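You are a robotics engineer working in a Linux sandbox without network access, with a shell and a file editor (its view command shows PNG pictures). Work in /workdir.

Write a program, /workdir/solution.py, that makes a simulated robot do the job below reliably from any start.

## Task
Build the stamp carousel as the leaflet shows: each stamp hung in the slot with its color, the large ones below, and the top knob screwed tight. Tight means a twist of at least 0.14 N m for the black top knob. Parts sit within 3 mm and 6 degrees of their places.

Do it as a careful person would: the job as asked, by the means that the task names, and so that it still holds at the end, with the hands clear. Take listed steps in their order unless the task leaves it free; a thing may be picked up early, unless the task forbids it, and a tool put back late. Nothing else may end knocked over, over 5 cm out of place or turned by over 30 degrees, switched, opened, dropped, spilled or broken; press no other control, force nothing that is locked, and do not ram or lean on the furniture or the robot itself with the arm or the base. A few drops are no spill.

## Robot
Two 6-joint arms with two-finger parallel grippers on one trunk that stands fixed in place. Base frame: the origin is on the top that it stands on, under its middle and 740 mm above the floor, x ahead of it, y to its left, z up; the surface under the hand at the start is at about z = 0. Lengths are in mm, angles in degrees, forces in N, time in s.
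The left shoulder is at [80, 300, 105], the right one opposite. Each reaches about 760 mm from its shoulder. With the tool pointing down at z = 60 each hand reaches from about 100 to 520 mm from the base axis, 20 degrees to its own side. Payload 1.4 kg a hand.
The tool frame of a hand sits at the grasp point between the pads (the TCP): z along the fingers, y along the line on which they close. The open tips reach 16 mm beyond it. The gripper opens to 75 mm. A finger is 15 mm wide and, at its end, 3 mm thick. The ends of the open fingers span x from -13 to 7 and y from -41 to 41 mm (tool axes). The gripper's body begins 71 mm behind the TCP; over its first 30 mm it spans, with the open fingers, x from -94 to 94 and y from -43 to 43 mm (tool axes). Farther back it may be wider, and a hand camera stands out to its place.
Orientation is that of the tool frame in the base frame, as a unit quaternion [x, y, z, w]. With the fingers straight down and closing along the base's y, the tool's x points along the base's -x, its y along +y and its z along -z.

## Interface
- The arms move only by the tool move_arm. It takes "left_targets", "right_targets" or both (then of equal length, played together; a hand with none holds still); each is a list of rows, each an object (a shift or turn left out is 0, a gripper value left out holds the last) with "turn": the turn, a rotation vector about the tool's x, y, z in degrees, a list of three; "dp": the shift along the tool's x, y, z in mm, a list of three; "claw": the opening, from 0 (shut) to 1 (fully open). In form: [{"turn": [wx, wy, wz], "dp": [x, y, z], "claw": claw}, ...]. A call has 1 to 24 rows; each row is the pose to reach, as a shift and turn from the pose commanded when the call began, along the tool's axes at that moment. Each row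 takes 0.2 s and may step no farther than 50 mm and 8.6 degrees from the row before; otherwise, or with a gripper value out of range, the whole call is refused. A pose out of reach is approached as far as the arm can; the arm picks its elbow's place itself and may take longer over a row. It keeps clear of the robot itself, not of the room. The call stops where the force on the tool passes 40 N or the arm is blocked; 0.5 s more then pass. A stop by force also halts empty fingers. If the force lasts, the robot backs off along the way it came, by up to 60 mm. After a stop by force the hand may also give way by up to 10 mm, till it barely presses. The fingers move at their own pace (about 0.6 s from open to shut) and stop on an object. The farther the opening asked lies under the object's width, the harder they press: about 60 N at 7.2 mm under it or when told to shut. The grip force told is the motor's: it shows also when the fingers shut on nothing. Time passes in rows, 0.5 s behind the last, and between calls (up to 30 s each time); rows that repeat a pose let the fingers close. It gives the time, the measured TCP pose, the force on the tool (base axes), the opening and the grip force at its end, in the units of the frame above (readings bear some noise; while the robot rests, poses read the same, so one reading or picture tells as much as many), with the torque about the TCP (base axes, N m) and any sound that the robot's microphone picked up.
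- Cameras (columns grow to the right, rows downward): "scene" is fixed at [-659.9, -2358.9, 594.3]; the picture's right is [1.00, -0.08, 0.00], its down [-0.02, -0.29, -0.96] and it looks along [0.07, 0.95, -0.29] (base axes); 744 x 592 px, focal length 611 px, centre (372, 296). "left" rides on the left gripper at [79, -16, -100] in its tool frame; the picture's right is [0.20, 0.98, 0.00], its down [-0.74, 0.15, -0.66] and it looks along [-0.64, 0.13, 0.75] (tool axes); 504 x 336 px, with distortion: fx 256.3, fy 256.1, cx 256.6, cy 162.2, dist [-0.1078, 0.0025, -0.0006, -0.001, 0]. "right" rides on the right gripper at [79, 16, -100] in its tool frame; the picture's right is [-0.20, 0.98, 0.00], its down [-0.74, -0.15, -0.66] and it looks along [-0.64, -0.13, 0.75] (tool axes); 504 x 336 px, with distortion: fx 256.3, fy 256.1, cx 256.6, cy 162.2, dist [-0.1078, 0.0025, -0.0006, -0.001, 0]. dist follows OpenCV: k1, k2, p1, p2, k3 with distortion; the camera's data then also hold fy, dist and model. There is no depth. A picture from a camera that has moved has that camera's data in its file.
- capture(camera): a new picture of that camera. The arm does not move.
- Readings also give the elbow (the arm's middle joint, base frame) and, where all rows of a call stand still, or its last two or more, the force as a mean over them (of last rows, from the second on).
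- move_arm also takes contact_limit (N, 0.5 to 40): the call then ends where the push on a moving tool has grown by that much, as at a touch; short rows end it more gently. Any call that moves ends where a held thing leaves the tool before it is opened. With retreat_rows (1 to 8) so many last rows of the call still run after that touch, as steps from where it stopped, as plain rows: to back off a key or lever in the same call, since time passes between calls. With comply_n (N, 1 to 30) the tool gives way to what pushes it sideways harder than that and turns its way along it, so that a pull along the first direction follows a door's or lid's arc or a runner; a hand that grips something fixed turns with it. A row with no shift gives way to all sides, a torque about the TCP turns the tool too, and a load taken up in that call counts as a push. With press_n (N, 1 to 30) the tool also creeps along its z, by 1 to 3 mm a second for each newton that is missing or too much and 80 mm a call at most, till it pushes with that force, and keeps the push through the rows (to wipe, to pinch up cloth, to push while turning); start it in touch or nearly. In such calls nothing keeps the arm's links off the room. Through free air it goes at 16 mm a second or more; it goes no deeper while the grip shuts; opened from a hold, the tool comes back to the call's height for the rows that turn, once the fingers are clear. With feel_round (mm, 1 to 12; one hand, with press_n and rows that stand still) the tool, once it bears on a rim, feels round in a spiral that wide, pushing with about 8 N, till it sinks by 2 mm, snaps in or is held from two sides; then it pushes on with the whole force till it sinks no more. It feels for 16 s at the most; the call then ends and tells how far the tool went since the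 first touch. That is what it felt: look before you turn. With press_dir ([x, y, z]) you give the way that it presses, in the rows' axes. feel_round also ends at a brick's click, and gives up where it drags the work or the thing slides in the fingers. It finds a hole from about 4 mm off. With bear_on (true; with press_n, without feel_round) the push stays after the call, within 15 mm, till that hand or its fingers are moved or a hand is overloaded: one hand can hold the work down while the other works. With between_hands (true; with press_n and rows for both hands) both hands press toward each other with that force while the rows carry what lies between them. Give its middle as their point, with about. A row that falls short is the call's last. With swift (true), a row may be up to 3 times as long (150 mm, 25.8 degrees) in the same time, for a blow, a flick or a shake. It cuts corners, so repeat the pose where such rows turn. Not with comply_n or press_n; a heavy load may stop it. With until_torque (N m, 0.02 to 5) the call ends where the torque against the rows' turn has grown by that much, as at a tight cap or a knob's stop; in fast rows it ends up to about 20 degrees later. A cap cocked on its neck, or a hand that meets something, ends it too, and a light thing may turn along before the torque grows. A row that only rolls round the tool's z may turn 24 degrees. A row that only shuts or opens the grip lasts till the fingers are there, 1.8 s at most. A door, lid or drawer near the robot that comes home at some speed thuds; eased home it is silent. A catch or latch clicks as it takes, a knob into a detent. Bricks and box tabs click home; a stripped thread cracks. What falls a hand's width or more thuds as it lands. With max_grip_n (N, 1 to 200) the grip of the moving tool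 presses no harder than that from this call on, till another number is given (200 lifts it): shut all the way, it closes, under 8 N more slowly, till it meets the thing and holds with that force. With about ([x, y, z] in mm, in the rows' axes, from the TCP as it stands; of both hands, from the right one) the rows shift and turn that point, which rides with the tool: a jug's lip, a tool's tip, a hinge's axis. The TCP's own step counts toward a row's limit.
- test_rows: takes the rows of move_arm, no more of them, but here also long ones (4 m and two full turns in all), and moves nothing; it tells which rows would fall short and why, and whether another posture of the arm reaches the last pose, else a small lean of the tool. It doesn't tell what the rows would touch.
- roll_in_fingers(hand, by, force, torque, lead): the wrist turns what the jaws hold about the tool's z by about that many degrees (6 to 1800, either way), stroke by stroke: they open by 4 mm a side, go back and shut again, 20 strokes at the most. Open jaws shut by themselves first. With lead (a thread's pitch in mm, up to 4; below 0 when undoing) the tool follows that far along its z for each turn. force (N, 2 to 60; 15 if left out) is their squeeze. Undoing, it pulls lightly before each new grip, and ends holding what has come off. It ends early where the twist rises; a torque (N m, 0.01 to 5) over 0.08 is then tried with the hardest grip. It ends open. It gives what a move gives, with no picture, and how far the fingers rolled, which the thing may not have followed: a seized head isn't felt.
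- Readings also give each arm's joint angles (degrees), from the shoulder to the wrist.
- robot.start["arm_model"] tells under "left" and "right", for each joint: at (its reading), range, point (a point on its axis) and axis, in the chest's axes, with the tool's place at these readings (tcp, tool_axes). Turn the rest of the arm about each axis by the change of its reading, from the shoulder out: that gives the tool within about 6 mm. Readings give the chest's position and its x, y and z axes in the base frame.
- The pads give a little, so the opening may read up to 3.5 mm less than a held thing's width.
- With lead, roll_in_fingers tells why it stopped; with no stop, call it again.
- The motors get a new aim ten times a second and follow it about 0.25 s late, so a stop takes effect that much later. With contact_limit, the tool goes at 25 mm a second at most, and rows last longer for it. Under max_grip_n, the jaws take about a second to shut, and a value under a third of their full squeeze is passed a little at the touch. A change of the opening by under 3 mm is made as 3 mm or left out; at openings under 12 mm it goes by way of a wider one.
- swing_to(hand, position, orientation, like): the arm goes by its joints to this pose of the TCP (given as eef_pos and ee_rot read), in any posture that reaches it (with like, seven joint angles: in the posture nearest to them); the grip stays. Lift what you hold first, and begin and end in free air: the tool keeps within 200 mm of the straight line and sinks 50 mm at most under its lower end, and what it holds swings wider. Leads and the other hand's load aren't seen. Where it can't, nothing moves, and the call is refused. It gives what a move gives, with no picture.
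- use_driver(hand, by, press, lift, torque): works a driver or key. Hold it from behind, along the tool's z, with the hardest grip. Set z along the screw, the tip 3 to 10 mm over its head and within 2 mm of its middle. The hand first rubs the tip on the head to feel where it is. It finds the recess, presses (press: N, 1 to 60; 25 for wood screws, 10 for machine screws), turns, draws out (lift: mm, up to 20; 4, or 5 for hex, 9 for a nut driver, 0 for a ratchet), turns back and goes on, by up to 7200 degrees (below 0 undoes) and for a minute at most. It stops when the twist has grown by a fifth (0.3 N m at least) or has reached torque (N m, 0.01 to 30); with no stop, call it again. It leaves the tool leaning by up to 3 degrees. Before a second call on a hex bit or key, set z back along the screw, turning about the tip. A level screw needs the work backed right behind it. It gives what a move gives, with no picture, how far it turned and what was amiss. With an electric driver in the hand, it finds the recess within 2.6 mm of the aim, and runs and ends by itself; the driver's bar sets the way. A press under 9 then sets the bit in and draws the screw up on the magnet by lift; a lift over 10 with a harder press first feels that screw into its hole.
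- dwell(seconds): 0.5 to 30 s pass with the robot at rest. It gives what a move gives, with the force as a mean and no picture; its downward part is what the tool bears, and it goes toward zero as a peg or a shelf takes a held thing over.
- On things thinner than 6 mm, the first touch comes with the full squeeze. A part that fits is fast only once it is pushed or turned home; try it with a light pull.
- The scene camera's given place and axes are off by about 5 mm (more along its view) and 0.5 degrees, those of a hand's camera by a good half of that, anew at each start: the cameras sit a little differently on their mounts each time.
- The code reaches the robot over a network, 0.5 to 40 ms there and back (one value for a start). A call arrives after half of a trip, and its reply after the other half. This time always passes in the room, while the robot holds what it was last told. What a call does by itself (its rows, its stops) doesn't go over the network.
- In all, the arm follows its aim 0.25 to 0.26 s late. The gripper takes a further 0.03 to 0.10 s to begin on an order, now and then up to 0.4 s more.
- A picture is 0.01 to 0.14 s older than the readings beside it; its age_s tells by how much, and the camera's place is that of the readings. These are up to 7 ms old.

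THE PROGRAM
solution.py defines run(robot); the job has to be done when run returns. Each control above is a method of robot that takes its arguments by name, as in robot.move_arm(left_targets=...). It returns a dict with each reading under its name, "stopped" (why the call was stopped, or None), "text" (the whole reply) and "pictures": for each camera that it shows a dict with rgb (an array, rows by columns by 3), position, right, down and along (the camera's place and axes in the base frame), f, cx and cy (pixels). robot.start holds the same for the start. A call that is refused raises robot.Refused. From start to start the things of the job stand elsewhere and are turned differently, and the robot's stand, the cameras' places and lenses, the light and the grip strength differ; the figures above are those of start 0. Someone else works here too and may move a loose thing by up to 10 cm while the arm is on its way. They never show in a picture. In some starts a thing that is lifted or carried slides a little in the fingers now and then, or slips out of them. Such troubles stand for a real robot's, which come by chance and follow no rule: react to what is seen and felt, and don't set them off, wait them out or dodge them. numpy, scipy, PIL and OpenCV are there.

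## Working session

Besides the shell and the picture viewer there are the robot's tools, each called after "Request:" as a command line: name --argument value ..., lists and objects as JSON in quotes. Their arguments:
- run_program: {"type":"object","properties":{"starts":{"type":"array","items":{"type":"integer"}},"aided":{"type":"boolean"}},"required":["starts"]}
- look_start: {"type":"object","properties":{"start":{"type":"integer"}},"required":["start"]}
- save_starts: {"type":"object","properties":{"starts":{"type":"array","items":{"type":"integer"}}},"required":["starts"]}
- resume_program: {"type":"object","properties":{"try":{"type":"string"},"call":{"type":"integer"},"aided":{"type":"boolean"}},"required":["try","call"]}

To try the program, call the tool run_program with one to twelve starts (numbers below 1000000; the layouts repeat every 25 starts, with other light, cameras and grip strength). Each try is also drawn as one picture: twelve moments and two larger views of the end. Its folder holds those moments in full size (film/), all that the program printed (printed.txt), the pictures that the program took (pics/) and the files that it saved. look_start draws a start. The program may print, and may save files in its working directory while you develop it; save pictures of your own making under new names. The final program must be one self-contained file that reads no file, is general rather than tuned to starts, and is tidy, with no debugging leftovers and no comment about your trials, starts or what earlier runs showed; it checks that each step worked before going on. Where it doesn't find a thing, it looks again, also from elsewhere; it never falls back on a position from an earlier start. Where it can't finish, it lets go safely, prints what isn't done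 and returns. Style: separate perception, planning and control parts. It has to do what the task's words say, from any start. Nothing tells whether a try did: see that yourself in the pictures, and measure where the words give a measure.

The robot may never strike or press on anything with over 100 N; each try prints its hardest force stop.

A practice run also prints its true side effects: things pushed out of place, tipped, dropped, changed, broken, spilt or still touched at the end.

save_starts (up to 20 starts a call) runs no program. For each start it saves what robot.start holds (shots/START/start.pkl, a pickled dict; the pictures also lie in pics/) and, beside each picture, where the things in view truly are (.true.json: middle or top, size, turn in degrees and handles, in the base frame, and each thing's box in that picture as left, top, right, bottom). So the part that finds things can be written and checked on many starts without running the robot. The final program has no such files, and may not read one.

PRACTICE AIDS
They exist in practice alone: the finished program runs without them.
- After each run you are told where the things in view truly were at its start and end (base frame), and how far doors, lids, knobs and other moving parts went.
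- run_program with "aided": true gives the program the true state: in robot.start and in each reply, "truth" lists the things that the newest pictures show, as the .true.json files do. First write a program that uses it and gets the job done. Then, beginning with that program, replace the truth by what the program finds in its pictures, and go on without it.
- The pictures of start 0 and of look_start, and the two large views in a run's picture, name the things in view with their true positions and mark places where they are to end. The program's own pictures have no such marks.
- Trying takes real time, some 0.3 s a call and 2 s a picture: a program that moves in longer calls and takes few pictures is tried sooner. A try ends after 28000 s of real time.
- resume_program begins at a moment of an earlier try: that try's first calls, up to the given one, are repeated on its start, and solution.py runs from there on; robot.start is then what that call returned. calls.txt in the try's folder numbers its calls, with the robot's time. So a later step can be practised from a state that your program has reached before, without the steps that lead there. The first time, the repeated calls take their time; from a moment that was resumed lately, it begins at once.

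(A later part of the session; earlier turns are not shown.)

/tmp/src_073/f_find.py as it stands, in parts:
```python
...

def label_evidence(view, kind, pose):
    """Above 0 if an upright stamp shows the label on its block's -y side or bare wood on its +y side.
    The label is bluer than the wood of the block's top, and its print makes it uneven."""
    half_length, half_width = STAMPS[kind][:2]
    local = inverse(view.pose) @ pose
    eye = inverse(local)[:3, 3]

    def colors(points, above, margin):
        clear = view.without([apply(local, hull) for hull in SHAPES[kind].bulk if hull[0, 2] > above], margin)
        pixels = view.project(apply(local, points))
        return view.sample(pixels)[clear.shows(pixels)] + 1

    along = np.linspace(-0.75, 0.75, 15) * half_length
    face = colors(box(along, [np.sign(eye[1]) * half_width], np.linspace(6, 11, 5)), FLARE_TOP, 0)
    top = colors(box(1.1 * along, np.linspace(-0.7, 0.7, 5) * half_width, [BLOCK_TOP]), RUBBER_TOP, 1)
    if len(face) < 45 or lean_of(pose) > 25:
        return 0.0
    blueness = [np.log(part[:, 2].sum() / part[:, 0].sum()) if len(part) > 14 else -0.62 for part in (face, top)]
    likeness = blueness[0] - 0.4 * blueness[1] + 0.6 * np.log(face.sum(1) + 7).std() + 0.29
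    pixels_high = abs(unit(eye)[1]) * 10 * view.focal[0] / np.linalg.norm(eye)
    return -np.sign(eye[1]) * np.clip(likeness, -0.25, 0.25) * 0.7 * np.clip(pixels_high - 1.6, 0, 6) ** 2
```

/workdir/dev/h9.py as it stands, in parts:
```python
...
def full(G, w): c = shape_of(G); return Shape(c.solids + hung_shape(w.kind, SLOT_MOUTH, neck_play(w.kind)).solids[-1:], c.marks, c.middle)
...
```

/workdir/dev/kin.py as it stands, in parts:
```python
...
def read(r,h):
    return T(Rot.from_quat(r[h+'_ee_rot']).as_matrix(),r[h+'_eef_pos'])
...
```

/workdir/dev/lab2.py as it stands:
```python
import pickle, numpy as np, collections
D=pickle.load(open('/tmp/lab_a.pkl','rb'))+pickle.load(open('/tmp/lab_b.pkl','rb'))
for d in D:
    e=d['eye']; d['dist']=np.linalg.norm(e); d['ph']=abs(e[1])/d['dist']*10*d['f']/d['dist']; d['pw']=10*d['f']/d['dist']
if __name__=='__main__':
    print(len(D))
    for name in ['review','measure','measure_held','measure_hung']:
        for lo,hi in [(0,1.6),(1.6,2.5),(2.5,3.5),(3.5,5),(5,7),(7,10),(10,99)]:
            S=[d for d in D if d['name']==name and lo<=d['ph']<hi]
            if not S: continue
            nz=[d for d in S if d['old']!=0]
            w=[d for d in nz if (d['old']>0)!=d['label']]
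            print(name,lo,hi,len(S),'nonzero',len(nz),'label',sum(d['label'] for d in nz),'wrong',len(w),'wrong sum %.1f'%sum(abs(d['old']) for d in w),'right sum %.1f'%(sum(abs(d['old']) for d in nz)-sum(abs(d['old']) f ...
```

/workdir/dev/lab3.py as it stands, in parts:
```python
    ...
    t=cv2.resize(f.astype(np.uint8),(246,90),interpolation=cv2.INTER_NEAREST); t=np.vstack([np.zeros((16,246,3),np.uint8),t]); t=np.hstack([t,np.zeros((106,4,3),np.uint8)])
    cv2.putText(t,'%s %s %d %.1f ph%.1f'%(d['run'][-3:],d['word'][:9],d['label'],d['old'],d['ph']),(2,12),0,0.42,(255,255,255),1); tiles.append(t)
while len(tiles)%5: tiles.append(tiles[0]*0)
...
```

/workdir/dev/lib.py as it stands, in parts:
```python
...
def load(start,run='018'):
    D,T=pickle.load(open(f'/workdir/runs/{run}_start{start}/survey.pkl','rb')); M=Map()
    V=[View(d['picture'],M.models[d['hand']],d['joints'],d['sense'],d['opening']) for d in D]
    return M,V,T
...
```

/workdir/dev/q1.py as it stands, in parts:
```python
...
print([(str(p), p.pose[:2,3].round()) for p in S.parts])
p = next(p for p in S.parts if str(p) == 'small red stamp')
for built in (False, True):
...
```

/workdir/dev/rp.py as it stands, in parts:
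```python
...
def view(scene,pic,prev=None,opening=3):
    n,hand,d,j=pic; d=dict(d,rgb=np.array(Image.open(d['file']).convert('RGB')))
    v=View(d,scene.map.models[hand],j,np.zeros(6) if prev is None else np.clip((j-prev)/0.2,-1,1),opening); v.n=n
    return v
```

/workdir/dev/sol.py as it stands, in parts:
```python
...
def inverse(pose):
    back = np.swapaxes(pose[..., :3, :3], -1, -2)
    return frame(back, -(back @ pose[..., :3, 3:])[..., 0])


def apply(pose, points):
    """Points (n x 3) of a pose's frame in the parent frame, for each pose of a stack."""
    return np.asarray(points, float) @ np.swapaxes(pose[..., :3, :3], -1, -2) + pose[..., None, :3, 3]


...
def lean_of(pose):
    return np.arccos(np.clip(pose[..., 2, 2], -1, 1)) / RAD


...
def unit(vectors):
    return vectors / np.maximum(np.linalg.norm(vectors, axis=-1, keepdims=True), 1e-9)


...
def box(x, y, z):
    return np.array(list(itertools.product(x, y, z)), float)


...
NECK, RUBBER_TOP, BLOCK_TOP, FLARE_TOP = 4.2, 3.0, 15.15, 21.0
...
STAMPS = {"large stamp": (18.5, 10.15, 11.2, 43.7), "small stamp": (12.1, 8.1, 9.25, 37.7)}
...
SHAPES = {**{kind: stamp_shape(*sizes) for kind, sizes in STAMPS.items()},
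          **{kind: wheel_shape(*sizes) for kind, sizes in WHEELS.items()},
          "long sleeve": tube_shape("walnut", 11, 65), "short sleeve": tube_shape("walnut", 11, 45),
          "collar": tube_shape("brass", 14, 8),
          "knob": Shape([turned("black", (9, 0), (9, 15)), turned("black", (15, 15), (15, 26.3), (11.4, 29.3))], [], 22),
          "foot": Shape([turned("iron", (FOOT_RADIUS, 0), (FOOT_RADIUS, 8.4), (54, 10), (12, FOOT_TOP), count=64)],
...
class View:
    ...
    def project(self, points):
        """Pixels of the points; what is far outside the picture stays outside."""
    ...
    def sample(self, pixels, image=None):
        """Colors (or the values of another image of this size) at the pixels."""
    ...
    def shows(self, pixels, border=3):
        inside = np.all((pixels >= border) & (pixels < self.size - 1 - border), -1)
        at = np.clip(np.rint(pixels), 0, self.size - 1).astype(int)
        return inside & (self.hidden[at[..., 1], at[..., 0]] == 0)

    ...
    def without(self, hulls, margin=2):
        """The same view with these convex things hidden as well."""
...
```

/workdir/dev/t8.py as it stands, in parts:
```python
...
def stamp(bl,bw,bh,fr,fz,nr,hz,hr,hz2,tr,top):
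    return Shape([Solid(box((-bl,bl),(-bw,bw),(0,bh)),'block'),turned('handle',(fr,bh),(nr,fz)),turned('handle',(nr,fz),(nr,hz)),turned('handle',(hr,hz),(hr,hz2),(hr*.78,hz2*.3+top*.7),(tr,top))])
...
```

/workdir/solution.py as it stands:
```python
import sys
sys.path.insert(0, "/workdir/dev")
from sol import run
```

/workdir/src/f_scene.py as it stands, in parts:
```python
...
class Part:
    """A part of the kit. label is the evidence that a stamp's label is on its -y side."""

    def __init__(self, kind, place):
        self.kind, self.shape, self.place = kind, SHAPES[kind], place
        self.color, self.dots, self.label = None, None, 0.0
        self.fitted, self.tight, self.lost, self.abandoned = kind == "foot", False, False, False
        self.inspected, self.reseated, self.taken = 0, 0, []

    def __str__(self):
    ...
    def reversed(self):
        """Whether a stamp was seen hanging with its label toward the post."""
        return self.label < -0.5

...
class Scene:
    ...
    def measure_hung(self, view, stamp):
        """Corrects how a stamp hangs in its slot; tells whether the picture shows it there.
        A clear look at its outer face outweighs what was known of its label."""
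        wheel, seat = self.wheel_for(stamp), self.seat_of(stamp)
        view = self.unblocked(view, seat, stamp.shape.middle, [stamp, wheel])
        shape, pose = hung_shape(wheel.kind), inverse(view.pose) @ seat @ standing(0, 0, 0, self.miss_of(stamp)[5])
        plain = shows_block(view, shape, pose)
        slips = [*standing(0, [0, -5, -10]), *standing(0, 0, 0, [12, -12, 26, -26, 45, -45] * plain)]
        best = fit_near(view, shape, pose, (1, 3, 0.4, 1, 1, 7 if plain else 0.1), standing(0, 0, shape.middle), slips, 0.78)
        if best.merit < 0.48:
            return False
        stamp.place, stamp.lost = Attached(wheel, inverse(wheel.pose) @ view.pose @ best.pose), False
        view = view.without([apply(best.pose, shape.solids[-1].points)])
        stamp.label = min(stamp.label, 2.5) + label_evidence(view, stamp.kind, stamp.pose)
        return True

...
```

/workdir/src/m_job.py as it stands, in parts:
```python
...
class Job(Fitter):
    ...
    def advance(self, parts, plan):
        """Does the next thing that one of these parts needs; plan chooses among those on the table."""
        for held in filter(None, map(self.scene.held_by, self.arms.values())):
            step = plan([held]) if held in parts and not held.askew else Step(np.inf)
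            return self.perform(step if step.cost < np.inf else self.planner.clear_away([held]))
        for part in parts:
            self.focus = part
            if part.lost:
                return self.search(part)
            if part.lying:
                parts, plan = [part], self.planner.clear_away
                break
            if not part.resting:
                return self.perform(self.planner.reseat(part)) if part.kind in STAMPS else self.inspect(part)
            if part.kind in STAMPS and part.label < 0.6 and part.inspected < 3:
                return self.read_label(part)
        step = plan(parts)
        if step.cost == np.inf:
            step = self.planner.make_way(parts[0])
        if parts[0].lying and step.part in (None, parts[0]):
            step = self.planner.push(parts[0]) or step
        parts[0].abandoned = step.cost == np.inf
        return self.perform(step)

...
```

View /tmp/m.png

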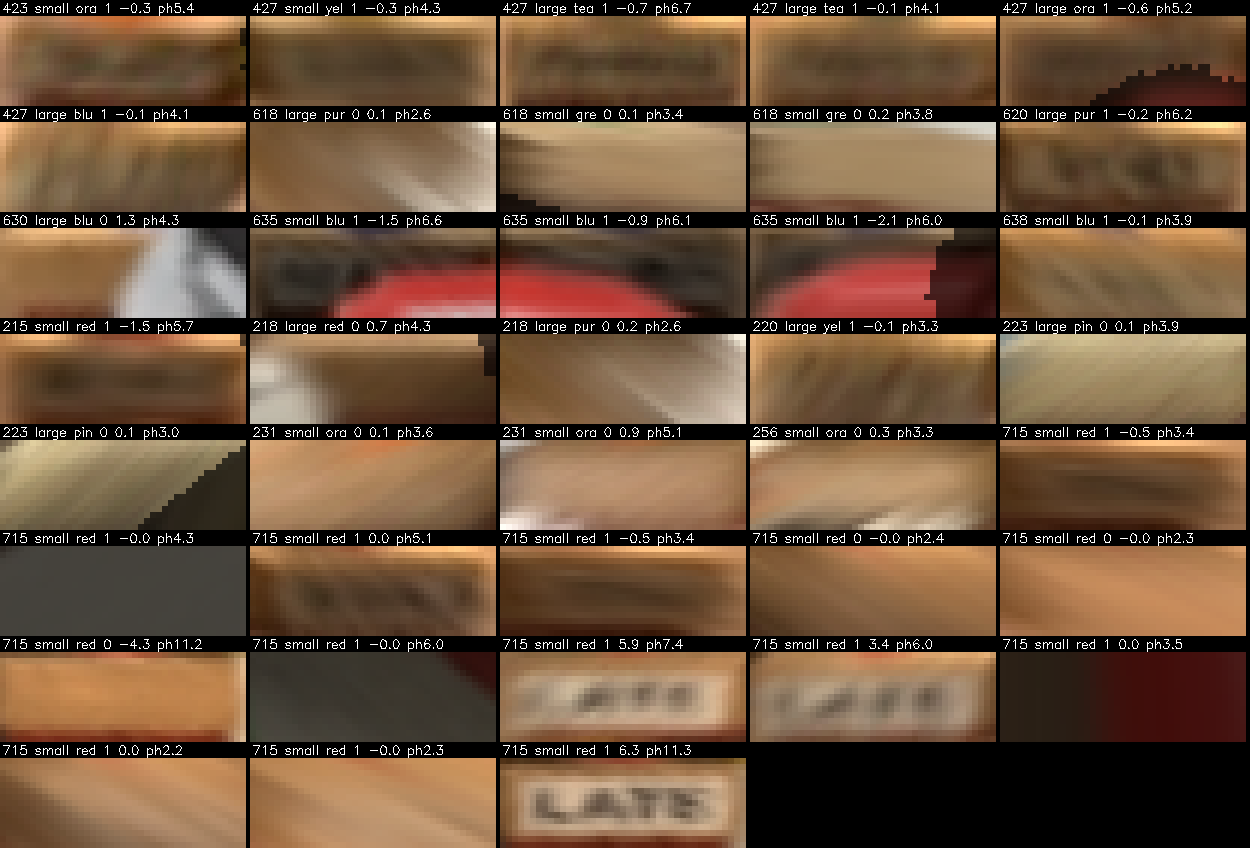

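```bash
cd /workdir/dev; cat > lab4.py <<'E'
from lab2 import *
from scipy.optimize import minimize
X=np.linspace(-1,1,41)[:,None]*np.ones(15); Z=np.ones(41)[:,None]*np.arange(2,16.1,1)
def feats(d):
    f=d['face'].astype(float)+4; m=d['fm']; L=np.log(f.sum(-1)); B=np.log(f[...,2]/f[...,0]); G=np.log(f[...,1]/f[...,0])
    core=(abs(X)<=0.76)&(Z>=6)&(Z<=11)
    if (core&m).sum()<0.6*core.sum(): return None
    c=core&m; t=d['top'].astype(float)[d['tm']]+4
    tb=np.median(np.log(t[:,2]/t[:,0])) if len(t)>14 else -0.6
    def resid(V,mask,deg):
        A=np.stack([np.ones(mask.sum()),X[mask],Z[mask]]+([X[mask]*Z[mask]] if deg>1 else []),1); r=V[mask]-A@np.linalg.lstsq(A,V[mask],rcond=None)[0]; return r
    r=resid(L,c,1)
    lab=(abs(X)<=0.86)&(Z>=5)&(Z<=12)&m; rl=np.full(L.shape,np.nan); rl[lab]=resid(L,lab,1)
    mid=(abs(X)<=0.56)&(Z>=7)&(Z<=10)&m
    dark=-np.median(rl[mid]) if mid.any() else 0
    ends=(abs(X)>=0.94)&(Z>=6)&(Z<=11)&m
    eb=np.median(B[c])-np.median(B[ends]) if ends.sum()>5 else 0.05
    dx=np.abs(L[3:]-L[:-3])[c[3:]&c[:-3]]
    return dict(b=np.median(B[c]),bm=np.log(f[c][:,2].sum()/f[c][:,0].sum()),g=np.median(G[c]),tb=tb,std=L[c].std(),res=r.std(),lres=np.log(r.std()+0.01),mad=np.log(np.median(abs(r))+0.005),dark=dark,eb=eb,dx=np.log(np.median(dx)+0.005),lum=np.mean(L[c])-6)
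S=[]
for d in D:
    if d['ph']>1.6:
        d['F']=feats(d)
        if d['F']: S.append(d)
y=np.array([d['label'] for d in S])*2-1.; ph=np.array([d['ph'] for d in S]); pw=np.array([d['pw'] for d in S])
def fit(names,sel,quiet=False):
    A=np.array([[d['F'][n] for n in names]+[1] for d in S])
    def loss(w):
        z=y[sel]*(A[sel]@w); p=0.002+0.996/(1+np.exp(-np.clip(z,-40,40))); return -np.log(p).sum()+0.002*w@w
    w=minimize(loss,np.zeros(len(names)+1),method='BFGS').x; z=y[sel]*(A[sel]@w)
    if not quiet: print('  ',names,np.round(w,1),'loss %.1f wrong %d  <2: %d of %d'%(loss(w),(z<0).sum(),(z<2).sum(),sel.sum()))
    return w,A@w
if __name__=='__main__':
  for lo,hi in [(1.6,2.5),(2.5,3.5),(3.5,5),(5,7),(7,99),(3,99)]:
    sel=(ph>=lo)&(ph<hi); print(lo,hi)
    for names in (['bm','tb','std'],['b','tb'],['lres'],['mad'],['dark'],['b','tb','mad'],['b','tb','dark'],['b','tb','lres'],['b','tb','g','mad'],['b','tb','mad','dark'],['b','tb','mad','dark','eb'],['b','tb','g','mad','dark','eb','dx','lum']): fit(names,sel)
E
python3 lab4.py
```

```text
1.6 2.5
   ['bm', 'tb', 'std'] [23.1 -9.   8.7  6.8] loss 165.9 wrong 67  <2: 204 of 697
   ['b', 'tb'] [22.4 -9.2  7. ] loss 168.5 wrong 74  <2: 212 of 697
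   ['lres'] [2.4 6.7] loss 424.0 wrong 224  <2: 683 of 697
   ['mad'] [2.  6.4] loss 427.8 wrong 229  <2: 684 of 697
   ['dark'] [10.3 -0.1] loss 470.2 wrong 285  <2: 697 of 697
   ['b', 'tb', 'mad'] [21.9 -7.6  1.8 13.3] loss 156.0 wrong 56  <2: 183 of 697
   ['b', 'tb', 'dark'] [ 24.6 -11.5  26.9   6.8] loss 141.7 wrong 53  <2: 174 of 697
   ['b', 'tb', 'lres'] [21.7 -7.5  2.  13. ] loss 156.8 wrong 58  <2: 186 of 697
   ['b', 'tb', 'g', 'mad'] [ 26.3  -7.1 -12.1   1.8  13.3] loss 154.6 wrong 54  <2: 190 of 697
   ['b', 'tb', 'mad', 'dark'] [ 24.3 -10.5   1.8  27.7  12.9] loss 131.2 wrong 49  <2: 153 of 697
   ['b', 'tb', 'mad', 'dark', 'eb'] [17.  -7.5  1.4 39.  26.   7.4] loss 92.1 wrong 29  <2: 109 of 697
   ['b', 'tb', 'g', 'mad', 'dark', 'eb', 'dx', 'lum'] [20.1 -7.1 -5.9  0.9 37.1 25.2  0.8 -0.6  8.7] loss 90.8 wrong 28  <2: 108 of 697
2.5 3.5
   ['bm', 'tb', 'std'] [ 29.4 -10.1  25.4   8.1] loss 64.0 wrong 19  <2: 65 of 866
   ['b', 'tb'] [28.7 -7.1 12. ] loss 70.6 wrong 22  <2: 75 of 866
   ['lres'] [ 4.7 13. ] loss 383.6 wrong 169  <2: 554 of 866
   ['mad'] [ 4.  12.7] loss 398.3 wrong 168  <2: 595 of 866
   ['dark'] [25.6 -0.6] loss 528.4 wrong 276  <2: 840 of 866
   ['b', 'tb', 'mad'] [28.2 -5.8  4.1 25.3] loss 45.5 wrong 12  <2: 47 of 866
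   ['b', 'tb', 'dark'] [29.5 -7.6 40.7 11.3] loss 49.4 wrong 13  <2: 49 of 866
   ['b', 'tb', 'lres'] [27.6 -5.6  5.4 26.9] loss 42.2 wrong 11  <2: 39 of 866
   ['b', 'tb', 'g', 'mad'] [ 34.1  -4.1 -16.    4.1  26.3] loss 44.2 wrong 10  <2: 51 of 866
   ['b', 'tb', 'mad', 'dark'] [27.6 -7.5  3.6 29.2 22.1] loss 38.2 wrong 10  <2: 41 of 866
   ['b', 'tb', 'mad', 'dark', 'eb'] [21.3 -2.4  4.1 19.5 20.9 21.8] loss 24.5 wrong 8  <2: 20 of 866
   ['b', 'tb', 'g', 'mad', 'dark', 'eb', 'dx', 'lum'] [23.9 -2.8 -4.7  2.3 16.9 22.4  2.2 -1.9 21.2] loss 22.6 wrong 8  <2: 19 of 866
3.5 5
   ['bm', 'tb', 'std'] [ 37.6 -19.3   9.4   8.3] loss 36.3 wrong 17  <2: 41 of 1195
   ['b', 'tb'] [ 38.3 -17.   11. ] loss 34.2 wrong 16  <2: 35 of 1195
   ['lres'] [ 7.2 19.1] loss 309.9 wrong 119  <2: 366 of 1195
   ['mad'] [ 6.1 18.7] loss 334.5 wrong 137  <2: 419 of 1195
   ['dark'] [52.3 -1.7] loss 476.3 wrong 201  <2: 696 of 1195
   ['b', 'tb', 'mad'] [ 38.  -18.3   5.   25.8] loss 16.0 wrong 3  <2: 19 of 1195
   ['b', 'tb', 'dark'] [ 33.7 -16.6  40.4   7.5] loss 20.9 wrong 4  <2: 20 of 1195
   ['b', 'tb', 'lres'] [ 37.5 -17.1   5.4  25.4] loss 16.3 wrong 2  <2: 17 of 1195
   ['b', 'tb', 'g', 'mad'] [ 36.5 -18.9   6.9   5.1  26.5] loss 15.9 wrong 3  <2: 18 of 1195
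   ['b', 'tb', 'mad', 'dark'] [ 34.9 -18.    4.1  19.6  21.2] loss 14.3 wrong 2  <2: 15 of 1195
   ['b', 'tb', 'mad', 'dark', 'eb'] [26.  -8.3  3.4 13.6 22.3 17.8] loss 8.8 wrong 0  <2: 5 of 1195
   ['b', 'tb', 'g', 'mad', 'dark', 'eb', 'dx', 'lum'] [24.5 -6.1  8.7  1.5 12.5 20.5  1.7 -3.5 17.4] loss 7.7 wrong 0  <2: 3 of 1195
5 7
   ['bm', 'tb', 'std'] [ 27.4 -12.8  43.7   4.3] loss 22.0 wrong 5  <2: 13 of 1436
   ['b', 'tb'] [ 36.3 -13.7  13.1] loss 41.6 wrong 13  <2: 32 of 1436
   ['lres'] [11.4 29. ] loss 122.2 wrong 35  <2: 112 of 1436
   ['mad'] [ 9.6 28.3] loss 137.7 wrong 46  <2: 125 of 1436
   ['dark'] [86.5 -3.1] loss 272.4 wrong 83  <2: 286 of 1436
   ['b', 'tb', 'mad'] [ 24.3 -12.5   6.9  28.5] loss 11.7 wrong 3  <2: 7 of 1436
   ['b', 'tb', 'dark'] [26.3 -6.3 44.2 10. ] loss 27.4 wrong 4  <2: 11 of 1436
   ['b', 'tb', 'lres'] [ 23.6 -13.    8.4  29. ] loss 9.8 wrong 1  <2: 4 of 1436
   ['b', 'tb', 'g', 'mad'] [ 28.3 -12.1  -8.4   6.1  26.2] loss 10.8 wrong 1  <2: 6 of 1436
   ['b', 'tb', 'mad', 'dark'] [ 22.7 -10.8   6.8   9.7  28.1] loss 11.3 wrong 3  <2: 7 of 1436
   ['b', 'tb', 'mad', 'dark', 'eb'] [19.6 -9.5  7.   4.8  5.  27.4] loss 11.0 wrong 2  <2: 6 of 1436
   ['b', 'tb', 'g', 'mad', 'dark', 'eb', 'dx', 'lum'] [ 23.5  -8.5 -15.4   7.4   5.9  12.3  -2.3  -3.1  17.3] loss 7.4 wrong 0  <2: 3 of 1436
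7 99
   ['bm', 'tb', 'std'] [ 28.3 -11.2  27.6   6. ] loss 10.3 wrong 0  <2: 1 of 2284
   ['b', 'tb'] [ 35.5 -14.3  11.8] loss 19.1 wrong 2  <2: 13 of 2284
   ['lres'] [14.7 34.1] loss 14.9 wrong 2  <2: 9 of 2284
   ['mad'] [12.4 33.9] loss 21.0 wrong 5  <2: 14 of 2284
   ['dark'] [80.2 -2.9] loss 210.8 wrong 52  <2: 189 of 2284
   ['b', 'tb', 'mad'] [15.4 -9.6  6.7 21.4] loss 6.9 wrong 0  <2: 0 of 2284
   ['b', 'tb', 'dark'] [27.5 -8.6 20.7  9.8] loss 15.2 wrong 1  <2: 4 of 2284
   ['b', 'tb', 'lres'] [15.2 -9.3  7.3 20.5] loss 6.8 wrong 0  <2: 0 of 2284
   ['b', 'tb', 'g', 'mad'] [14.7 -9.5  1.6  6.8 21.7] loss 6.9 wrong 0  <2: 0 of 2284
   ['b', 'tb', 'mad', 'dark'] [14.9 -9.3  6.4  5.9 20.3] loss 6.8 wrong 0  <2: 0 of 2284
   ['b', 'tb', 'mad', 'dark', 'eb'] [ 9.  -6.7  6.1  4.3 11.8 16.8] loss 6.3 wrong 0  <2: 0 of 2284
   ['b', 'tb', 'g', 'mad', 'dark', 'eb', 'dx', 'lum'] [ 9.1 -6.5 -1.4  5.6  4.4 11.5  0.7 -0.3 17.1] loss 6.2 wrong 0  <2: 0 of 2284
3 99
   ['bm', 'tb', 'std'] [ 33.8 -11.2  45.6   8.4] loss 95.2 wrong 26  <2: 83 of 5331
   ['b', 'tb'] [ 39.6 -14.6  13.8] loss 122.9 wrong 37  <2: 101 of 5331
   ['lres'] [ 8.  20.9] loss 674.5 wrong 246  <2: 720 of 5331
   ['mad'] [ 7. 21.] loss 724.6 wrong 277  <2: 802 of 5331
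   ['dark'] [64.8 -2.2] loss 1218.7 wrong 447  <2: 1532 of 5331
   ['b', 'tb', 'mad'] [ 34.1 -15.8   6.2  29.5] loss 50.2 wrong 9  <2: 42 of 5331
   ['b', 'tb', 'dark'] [ 34.9 -12.5  57.6  10.9] loss 69.5 wrong 15  <2: 45 of 5331
   ['b', 'tb', 'lres'] [ 31.8 -13.4   6.9  28.7] loss 49.0 wrong 10  <2: 37 of 5331
   ['b', 'tb', 'g', 'mad'] [ 39.9 -15.6 -13.8   6.   29.1] loss 45.8 wrong 9  <2: 33 of 5331
   ['b', 'tb', 'mad', 'dark'] [ 32.3 -14.8   5.1  30.3  24.9] loss 43.8 wrong 7  <2: 37 of 5331
   ['b', 'tb', 'mad', 'dark', 'eb'] [23.4 -7.3  4.8 25.1 20.7 21.9] loss 32.6 wrong 5  <2: 16 of 5331
   ['b', 'tb', 'g', 'mad', 'dark', 'eb', 'dx', 'lum'] [ 37.   -4.5 -33.8   2.5  17.9  15.1   2.2  -2.9  21.8] loss 26.7 wrong 2  <2: 15 of 5331
```

```bash
cd /workdir/dev; cat > lab5.py <<'E'
from lab4 import *
sel=ph>=2.3
for names in (['b','tb','lres','eb'],['b','lres','eb'],['b','tb','mad','eb'],['b','tb','lres','eb','dark'],['b','tb','mad','eb','dark'],['b','mad','eb','dark'],['b','lres','eb','dark']):
    w,z=fit(names,sel)
    for lo,hi in [(1.6,2.3),(2.3,3.5),(3.5,5),(5,7),(7,10),(10,99)]:
        s=(ph>=lo)&(ph<hi); print('     ',lo,hi,'label min/1%%/med %s'%np.round(np.percentile(z[s&(y>0)],[0,1,50]),1),'bare max/99%%/med %s'%np.round(np.percentile(z[s&(y<0)],[100,99,50]),1),'wrong',(y[s]*z[s]<0).sum())
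E
python3 lab5.py
```

```text
   ['b', 'tb', 'lres', 'eb'] [24.5 -2.4  5.9 26.6 25.9] loss 60.0 wrong 13  <2: 47 of 5936
      1.6 2.3 label min/1%/med [-5.5 -3.   5.1] bare max/99%/med [ 9.2  5.8 -7.7] wrong 57
      2.3 3.5 label min/1%/med [-1.3  0.4  9.6] bare max/99%/med [  3.5   1.3 -11.5] wrong 11
      3.5 5 label min/1%/med [ 0.7  2.7 13.7] bare max/99%/med [  0.9  -3.9 -14. ] wrong 1
      5 7 label min/1%/med [-14.2   3.1  16.3] bare max/99%/med [ -4.4  -5.9 -16. ] wrong 1
      7 10 label min/1%/med [ 6.8 10.  20.1] bare max/99%/med [ -5.3  -6.9 -15.6] wrong 0
      10 99 label min/1%/med [ 0.6 13.8 22.1] bare max/99%/med [ -2.6  -9.9 -17.2] wrong 0
   ['b', 'lres', 'eb'] [23.9  5.8 27.2 27. ] loss 60.4 wrong 13  <2: 48 of 5936
      1.6 2.3 label min/1%/med [-6.  -2.9  5. ] bare max/99%/med [ 9.5  5.7 -7.6] wrong 57
      2.3 3.5 label min/1%/med [-1.6  0.4  9.5] bare max/99%/med [  3.3   1.3 -11.4] wrong 11
      3.5 5 label min/1%/med [ 0.7  2.7 13.8] bare max/99%/med [  2.1  -3.7 -13.9] wrong 1
      5 7 label min/1%/med [-14.3   3.2  16.2] bare max/99%/med [ -4.4  -5.8 -15.9] wrong 1
      7 10 label min/1%/med [ 6.7  9.8 20. ] bare max/99%/med [ -5.1  -6.8 -15.6] wrong 0
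      10 99 label min/1%/med [ 0.9 13.1 21.9] bare max/99%/med [ -2.4  -9.7 -17.1] wrong 0
   ['b', 'tb', 'mad', 'eb'] [25.1 -2.9  5.1 26.5 25.9] loss 62.1 wrong 14  <2: 50 of 5936
      1.6 2.3 label min/1%/med [-5.6 -3.5  5.2] bare max/99%/med [ 9.4  5.5 -7.8] wrong 50
      2.3 3.5 label min/1%/med [-2.3  0.7  9.7] bare max/99%/med [  3.6   1.4 -11.4] wrong 11
      3.5 5 label min/1%/med [ 1.   2.4 13.9] bare max/99%/med [  1.   -3.3 -14. ] wrong 1
      5 7 label min/1%/med [-14.5   2.8  16.1] bare max/99%/med [ -3.9  -5.7 -16. ] wrong 1
      7 10 label min/1%/med [ 6.8  9.8 20. ] bare max/99%/med [ -4.4  -6.6 -15.5] wrong 0
      10 99 label min/1%/med [-0.  13.7 22.2] bare max/99%/med [ -3.   -9.2 -17.1] wrong 1
   ['b', 'tb', 'lres', 'eb', 'dark'] [24.8 -6.   5.4 24.  30.6 22.7] loss 50.7 wrong 13  <2: 36 of 5936
      1.6 2.3 label min/1%/med [-5.2 -2.6  5.2] bare max/99%/med [ 7.2  4.5 -7.6] wrong 44
      2.3 3.5 label min/1%/med [-0.9  0.8 10. ] bare max/99%/med [  3.3  -0.  -10.7] wrong 10
      3.5 5 label min/1%/med [ 1.2  3.2 15.1] bare max/99%/med [  0.4  -4.1 -13.6] wrong 1
      5 7 label min/1%/med [-16.2   5.3  18.5] bare max/99%/med [ -4.7  -6.4 -15.5] wrong 1
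      7 10 label min/1%/med [ 7.5 12.  23.6] bare max/99%/med [ -5.6  -7.3 -15.1] wrong 0
      10 99 label min/1%/med [-0.6 17.9 26.8] bare max/99%/med [ -4.9  -8.9 -16.8] wrong 1
   ['b', 'tb', 'mad', 'eb', 'dark'] [24.6 -6.4  4.6 23.8 29.6 22. ] loss 53.3 wrong 11  <2: 39 of 5936
      1.6 2.3 label min/1%/med [-5.5 -3.4  5. ] bare max/99%/med [ 7.2  4.7 -7.3] wrong 39
      2.3 3.5 label min/1%/med [-1.9  0.2  9.7] bare max/99%/med [  3.3  -0.1 -10.6] wrong 8
      3.5 5 label min/1%/med [ 1.5  2.9 14.8] bare max/99%/med [  0.4  -3.5 -13.2] wrong 1
      5 7 label min/1%/med [-16.2   5.5  18. ] bare max/99%/med [ -4.1  -5.8 -15. ] wrong 1
      7 10 label min/1%/med [ 6.8 11.4 23.1] bare max/99%/med [ -4.7  -7.  -14.8] wrong 0
      10 99 label min/1%/med [-1.2 17.6 26.3] bare max/99%/med [ -5.2  -7.9 -16.1] wrong 1
   ['b', 'mad', 'eb', 'dark'] [23.5  4.5 25.8 24.4 25.1] loss 55.7 wrong 14  <2: 39 of 5936
      1.6 2.3 label min/1%/med [-5.7 -3.3  5. ] bare max/99%/med [ 7.5  4.9 -7.2] wrong 41
      2.3 3.5 label min/1%/med [-3.   0.6  9.7] bare max/99%/med [  2.9   0.3 -10.6] wrong 11
      3.5 5 label min/1%/med [ 1.6  2.9 14.5] bare max/99%/med [  3.3  -3.3 -13.1] wrong 1
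      5 7 label min/1%/med [-16.1   4.8  17.6] bare max/99%/med [ -4.5  -5.8 -15.2] wrong 1
      7 10 label min/1%/med [ 6.7 11.  22. ] bare max/99%/med [ -4.3  -6.7 -14.6] wrong 0
      10 99 label min/1%/med [-0.5 15.3 24.9] bare max/99%/med [ -4.4  -7.9 -16.1] wrong 1
   ['b', 'lres', 'eb', 'dark'] [23.6  5.4 25.9 25.2 25.6] loss 52.9 wrong 12  <2: 35 of 5936
      1.6 2.3 label min/1%/med [-5.7 -2.4  5. ] bare max/99%/med [ 7.4  5.1 -7.5] wrong 47
      2.3 3.5 label min/1%/med [-1.9  0.5  9.7] bare max/99%/med [  2.9   0.1 -10.8] wrong 10
      3.5 5 label min/1%/med [ 1.3  3.3 14.9] bare max/99%/med [  3.1  -3.6 -13.4] wrong 1
      5 7 label min/1%/med [-16.    4.7  18.1] bare max/99%/med [ -5.1  -6.  -15.6] wrong 1
      7 10 label min/1%/med [ 7.4 11.5 22.5] bare max/99%/med [ -5.2  -6.9 -15. ] wrong 0
      10 99 label min/1%/med [ 0.1 15.9 25.3] bare max/99%/med [ -4.2  -8.9 -16.5] wrong 0
```

```bash
cd /workdir/dev; cat > lab6.py <<'E'
from lab4 import *
import cv2
w,z=fit(['b','lres','eb'],ph>=2.3)
T=[(d,zz) for d,zz,yy in zip(S,z,y) if (d['ph']>3.5 and zz*yy<3.2) or (d['ph']>7 and zz*yy<8) or (d['run'].startswith('075') and d['word']=='small red stamp')]
tiles=[]
for d,zz in T:
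    f=d['face'].astype(float).transpose(1,0,2)[::-1]; m=d['fm'].T[::-1]
    f=np.clip(f*200/np.percentile(f,98),0,255); f[~m]*=0.35
    t=cv2.resize(f.astype(np.uint8),(205,75),interpolation=cv2.INTER_NEAREST); t=np.vstack([np.zeros((16,205,3),np.uint8),t]); t=np.hstack([t,np.zeros((91,4,3),np.uint8)])
    cv2.putText(t,'%s %s %d %.1f ph%.1f'%(d['run'][-3:],d['name'][-4:],d['label'],zz,d['ph']),(2,12),0,0.42,(255,255,255),1); tiles.append(t)
while len(tiles)%6: tiles.append(tiles[0]*0)
cv2.imwrite('/tmp/m.png',np.vstack([np.hstack(tiles[i:i+6]) for i in range(0,len(tiles),6)])[...,::-1])
E
python3 lab6.py; grep -n "def without" -A14 ../src/d_view.py; grep -n "def box" -A4 ../src/a_geometry.py
```

```text
   ['b', 'lres', 'eb'] [23.9  5.8 27.2 27. ] loss 60.4 wrong 13  <2: 48 of 5936
67:    def without(self, hulls, margin=2):
68-        """The same view with these convex things hidden as well."""
69-        other = copy.copy(self)
70-        other.hidden = self.hidden.copy()
71-        for points in hulls:
72-            self.cover(other.hidden, points, margin)
73-        return other
74-
75-
76-@dataclass
77-class Outline:
78-    """Samples of a shape's visible edges: where they are on the shape and in the picture."""
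79-    points: np.ndarray
80-    pixels: np.ndarray
81-    normals: np.ndarray
112:def box(x, y, z):
113-    return np.array(list(itertools.product(x, y, z)), float)
114-
115-
116-def column(points):
```

View /tmp/m.png

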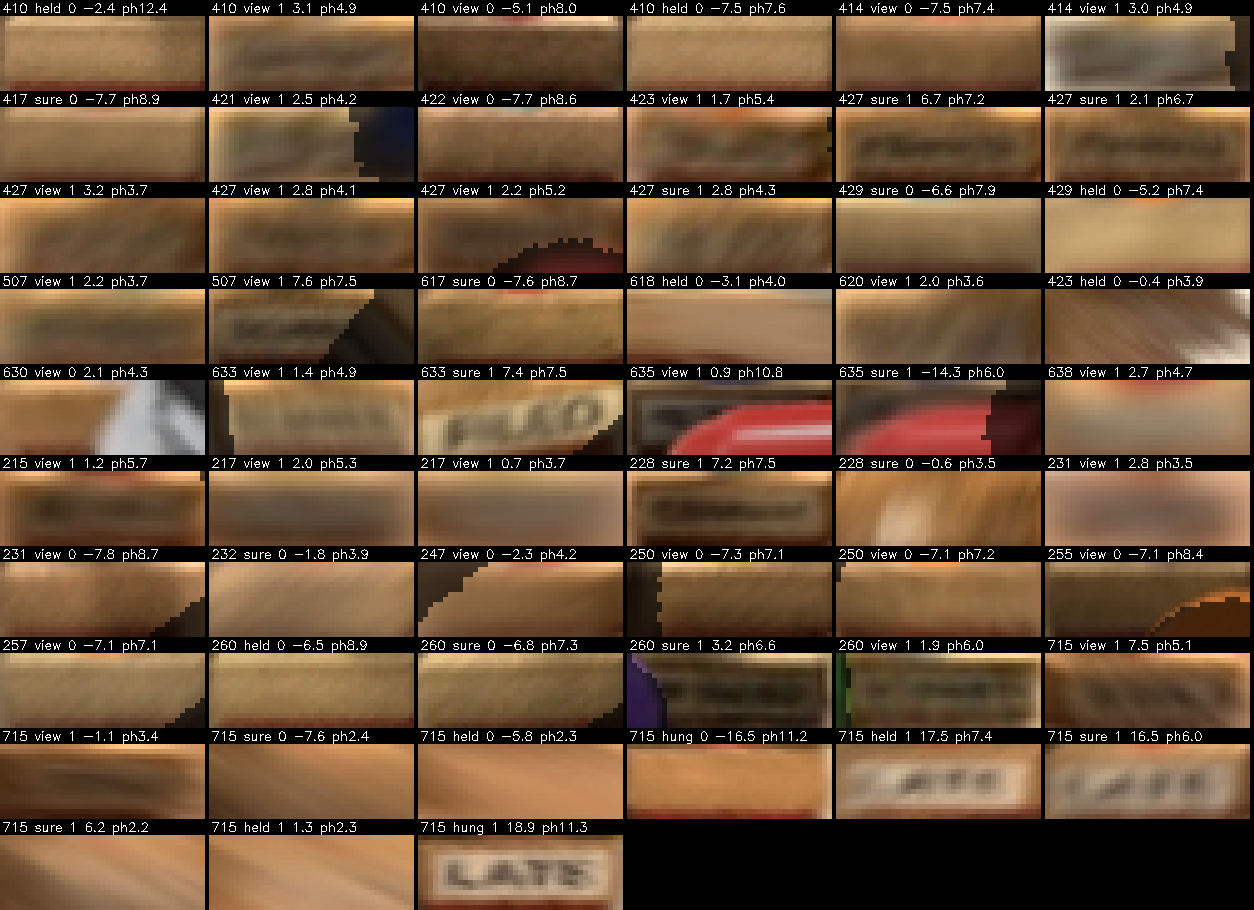

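```bash
cd /workdir; python3 - <<'E'
import re
p='src/f_find.py'; s=open(p).read()
i=s.index('def label_evidence')
s=s[:i]+'''def label_evidence(view, kind, pose):
    """The log odds that an upright stamp has its label on the block's -y side, from the side that is in view.
    The label is bluer than wood, such as that at the ends of the same face, and its print makes it uneven."""
    half_length, half_width = STAMPS[kind][:2]
    local = inverse(view.pose) @ pose
    eye = inverse(local)[:3, 3]
    points = box(np.linspace(-1, 1, 41) * half_length, [np.sign(eye[1]) * half_width], range(6, 12))
    pixels, along = view.project(apply(local, points)), abs(points[:, 0]) / half_length
    shown = view.without([apply(local, hull) for hull in SHAPES[kind].bulk if hull[0, 2] > FLARE_TOP], 0).shows(pixels)
    middle, ends = shown & (along < 0.76), shown & (along > 0.94)
    if middle.sum() < 112 or lean_of(pose) > 25:
        return 0.0
    colors = view.sample(pixels) + 4
    blueness, shade = np.log(colors[:, 2] / colors[:, 0]), np.log(colors[middle].sum(1))
    face = np.median(blueness[middle])
    wood = np.median(blueness[ends]) if ends.sum() > 5 else face - 0.05
    unevenness = np.std(shade - points[middle] @ np.linalg.lstsq(points[middle], shade, rcond=None)[0])
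    odds = 24 * face + 27 * (face - wood) + 5.8 * np.log(unevenness + 0.01) + 27
    pixels_high = abs(unit(eye)[1]) * 10 * view.focal[0] / np.linalg.norm(eye)
    return -np.sign(eye[1]) * np.clip(odds, -15, 15) * np.clip(pixels_high / 3 - 0.45, 0, 1)
'''
open(p,'w').write(s)
def sub(p,a,b):
    s=open(p).read(); assert s.count(a)==1,(p,a); open(p,'w').write(s.replace(a,b))
sub('src/f_scene.py','label is the evidence that a','label is the log odds that a')
sub('src/f_scene.py','return self.label < -0.5','return self.label < -1.5')
sub('src/f_scene.py','min(stamp.label, 2.5)','min(stamp.label, 3)')
sub('src/m_job.py','part.label < 0.6 and','part.label < 7 and')
E
grep -n "label" src/h_plan.py src/k_control.py src/l_skills.py; cat mk.sh; sed -n 1,30p dev/lib.py
```

```text
src/l_skills.py:306:                    stamp.note_label(0)
src/l_skills.py:307:                    raise Trouble(f"the label of the {stamp} faces inward")
#!/bin/bash
# mk.sh final | dev [resume.pkl]
cd /workdir
if [ "$1" = final ]; then cat src/[a-y]_*.py > solution.py; exit; fi
cat src/[a-y]_*.py dev/tail.py > dev/sol.py
echo "RESUME = ${2:+'$2'}${2:+ or }None" >> dev/sol.py

printf 'import sys\nsys.path.insert(0, "/workdir/dev")\nfrom sol import run\n' > solution.py
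import glob,pickle,os,sys
import numpy as np
np.set_printoptions(precision=2,suppress=True,linewidth=170)
for _f in sorted(glob.glob('/workdir/src/[a-y]_*.py')): exec(compile(open(_f).read(),_f,'exec'))
from mont import mont
def draw(view,items,box=None,s=4,flip=True):
    im=np.clip((view.rgb[...,::-1]/255)**.8*255,0,255).astype(np.uint8)
    if box is None: x0,y0,w,h=0,0,504,336
    else: x0,y0,w,h=[int(b) for b in box]
    im=cv2.warpAffine(im,np.array([[s,0,-x0*s],[0,s,-y0*s]],float),(int(w*s),int(h*s)),flags=cv2.INTER_CUBIC)
    for shape,pose,col in items:
        for p in outline(view,shape,pose).pixels:
            cv2.circle(im,tuple(np.rint((p-[x0,y0])*s*16).astype(int)),16 if s>2 else 6,col,-1,cv2.LINE_AA,4)
    return cv2.rotate(im,cv2.ROTATE_180) if flip else im
def around(view,shape,pose,size=330,pad=10):
    p=np.concatenate([view.project(apply(pose,s.points)) for s in shape.solids+shape.marks]); c=(p.min(0)+p.max(0))/2; w=int((p.max(0)-p.min(0)).max()+2*pad)
    return cv2.resize(draw(view,[(shape,pose,(255,255,0))],(c[0]-w/2,c[1]-w/2,w,w),size/w),(size,size))
def load(start,run='018'):
    D,T=pickle.load(open(f'/workdir/runs/{run}_start{start}/survey.pkl','rb')); M=Map()
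    V=[View(d['picture'],M.models[d['hand']],d['joints'],d['sense'],d['opening']) for d in D]
    return M,V,T
def sheet(ims,cols,name='/tmp/a.png'):
    ims=list(ims)
    while len(ims)%cols: ims.append(np.zeros_like(ims[0]))
    cv2.imwrite(name,np.vstack([np.hstack(ims[i:i+cols]) for i in range(0,len(ims),cols)]))
class _Rec: pass
sys.modules['sol']=sys.modules[__name__]
def picture(run,index):
    import json
    fs=[f for f in sorted(glob.glob(run+'/pics/*.png'),key=lambda f:int(f.split('/')[-1].split('_')[0])) if not f.split('/')[-1].startswith('000')]
```

```bash
cd /workdir/dev; python3 lab1.py c '075*' '055_start427' '062_start63[0-3]' '053_start410' ; python3 - <<'E'
import pickle,numpy as np
D=pickle.load(open('/tmp/lab_c.pkl','rb'))
z=np.array([d['old']*(1 if d['label'] else -1) for d in D]); z=z[z!=0]
print(len(z),np.sort(z)[:12].round(1),np.percentile(z,[10,25,50]))
E
cd ..; rm dev/UNTIL; ./mk.sh final; cp solution.py /tmp/solution_076.py; rm -rf /tmp/src_076; cp -r src /tmp/src_076; python3 -c "import solution"; wc solution.py; df -h /workdir | tail -1
```

```text
075_start715 95 6
055_start427 130 10
062_start630 165 11
062_start631 175 13
062_start632 144 10
062_start633 156 11
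053_start410 103 7
681 [-2.2 -1.6 -0.8 -0.7 -0.7 -0.4 -0.1 -0.1 -0.   0.1  0.1  0.1] [ 2.10464229  6.71206101 13.80271678]
  2795  17060 144443 solution.py
/dev/vda        252G   14G   68G  18% /
```

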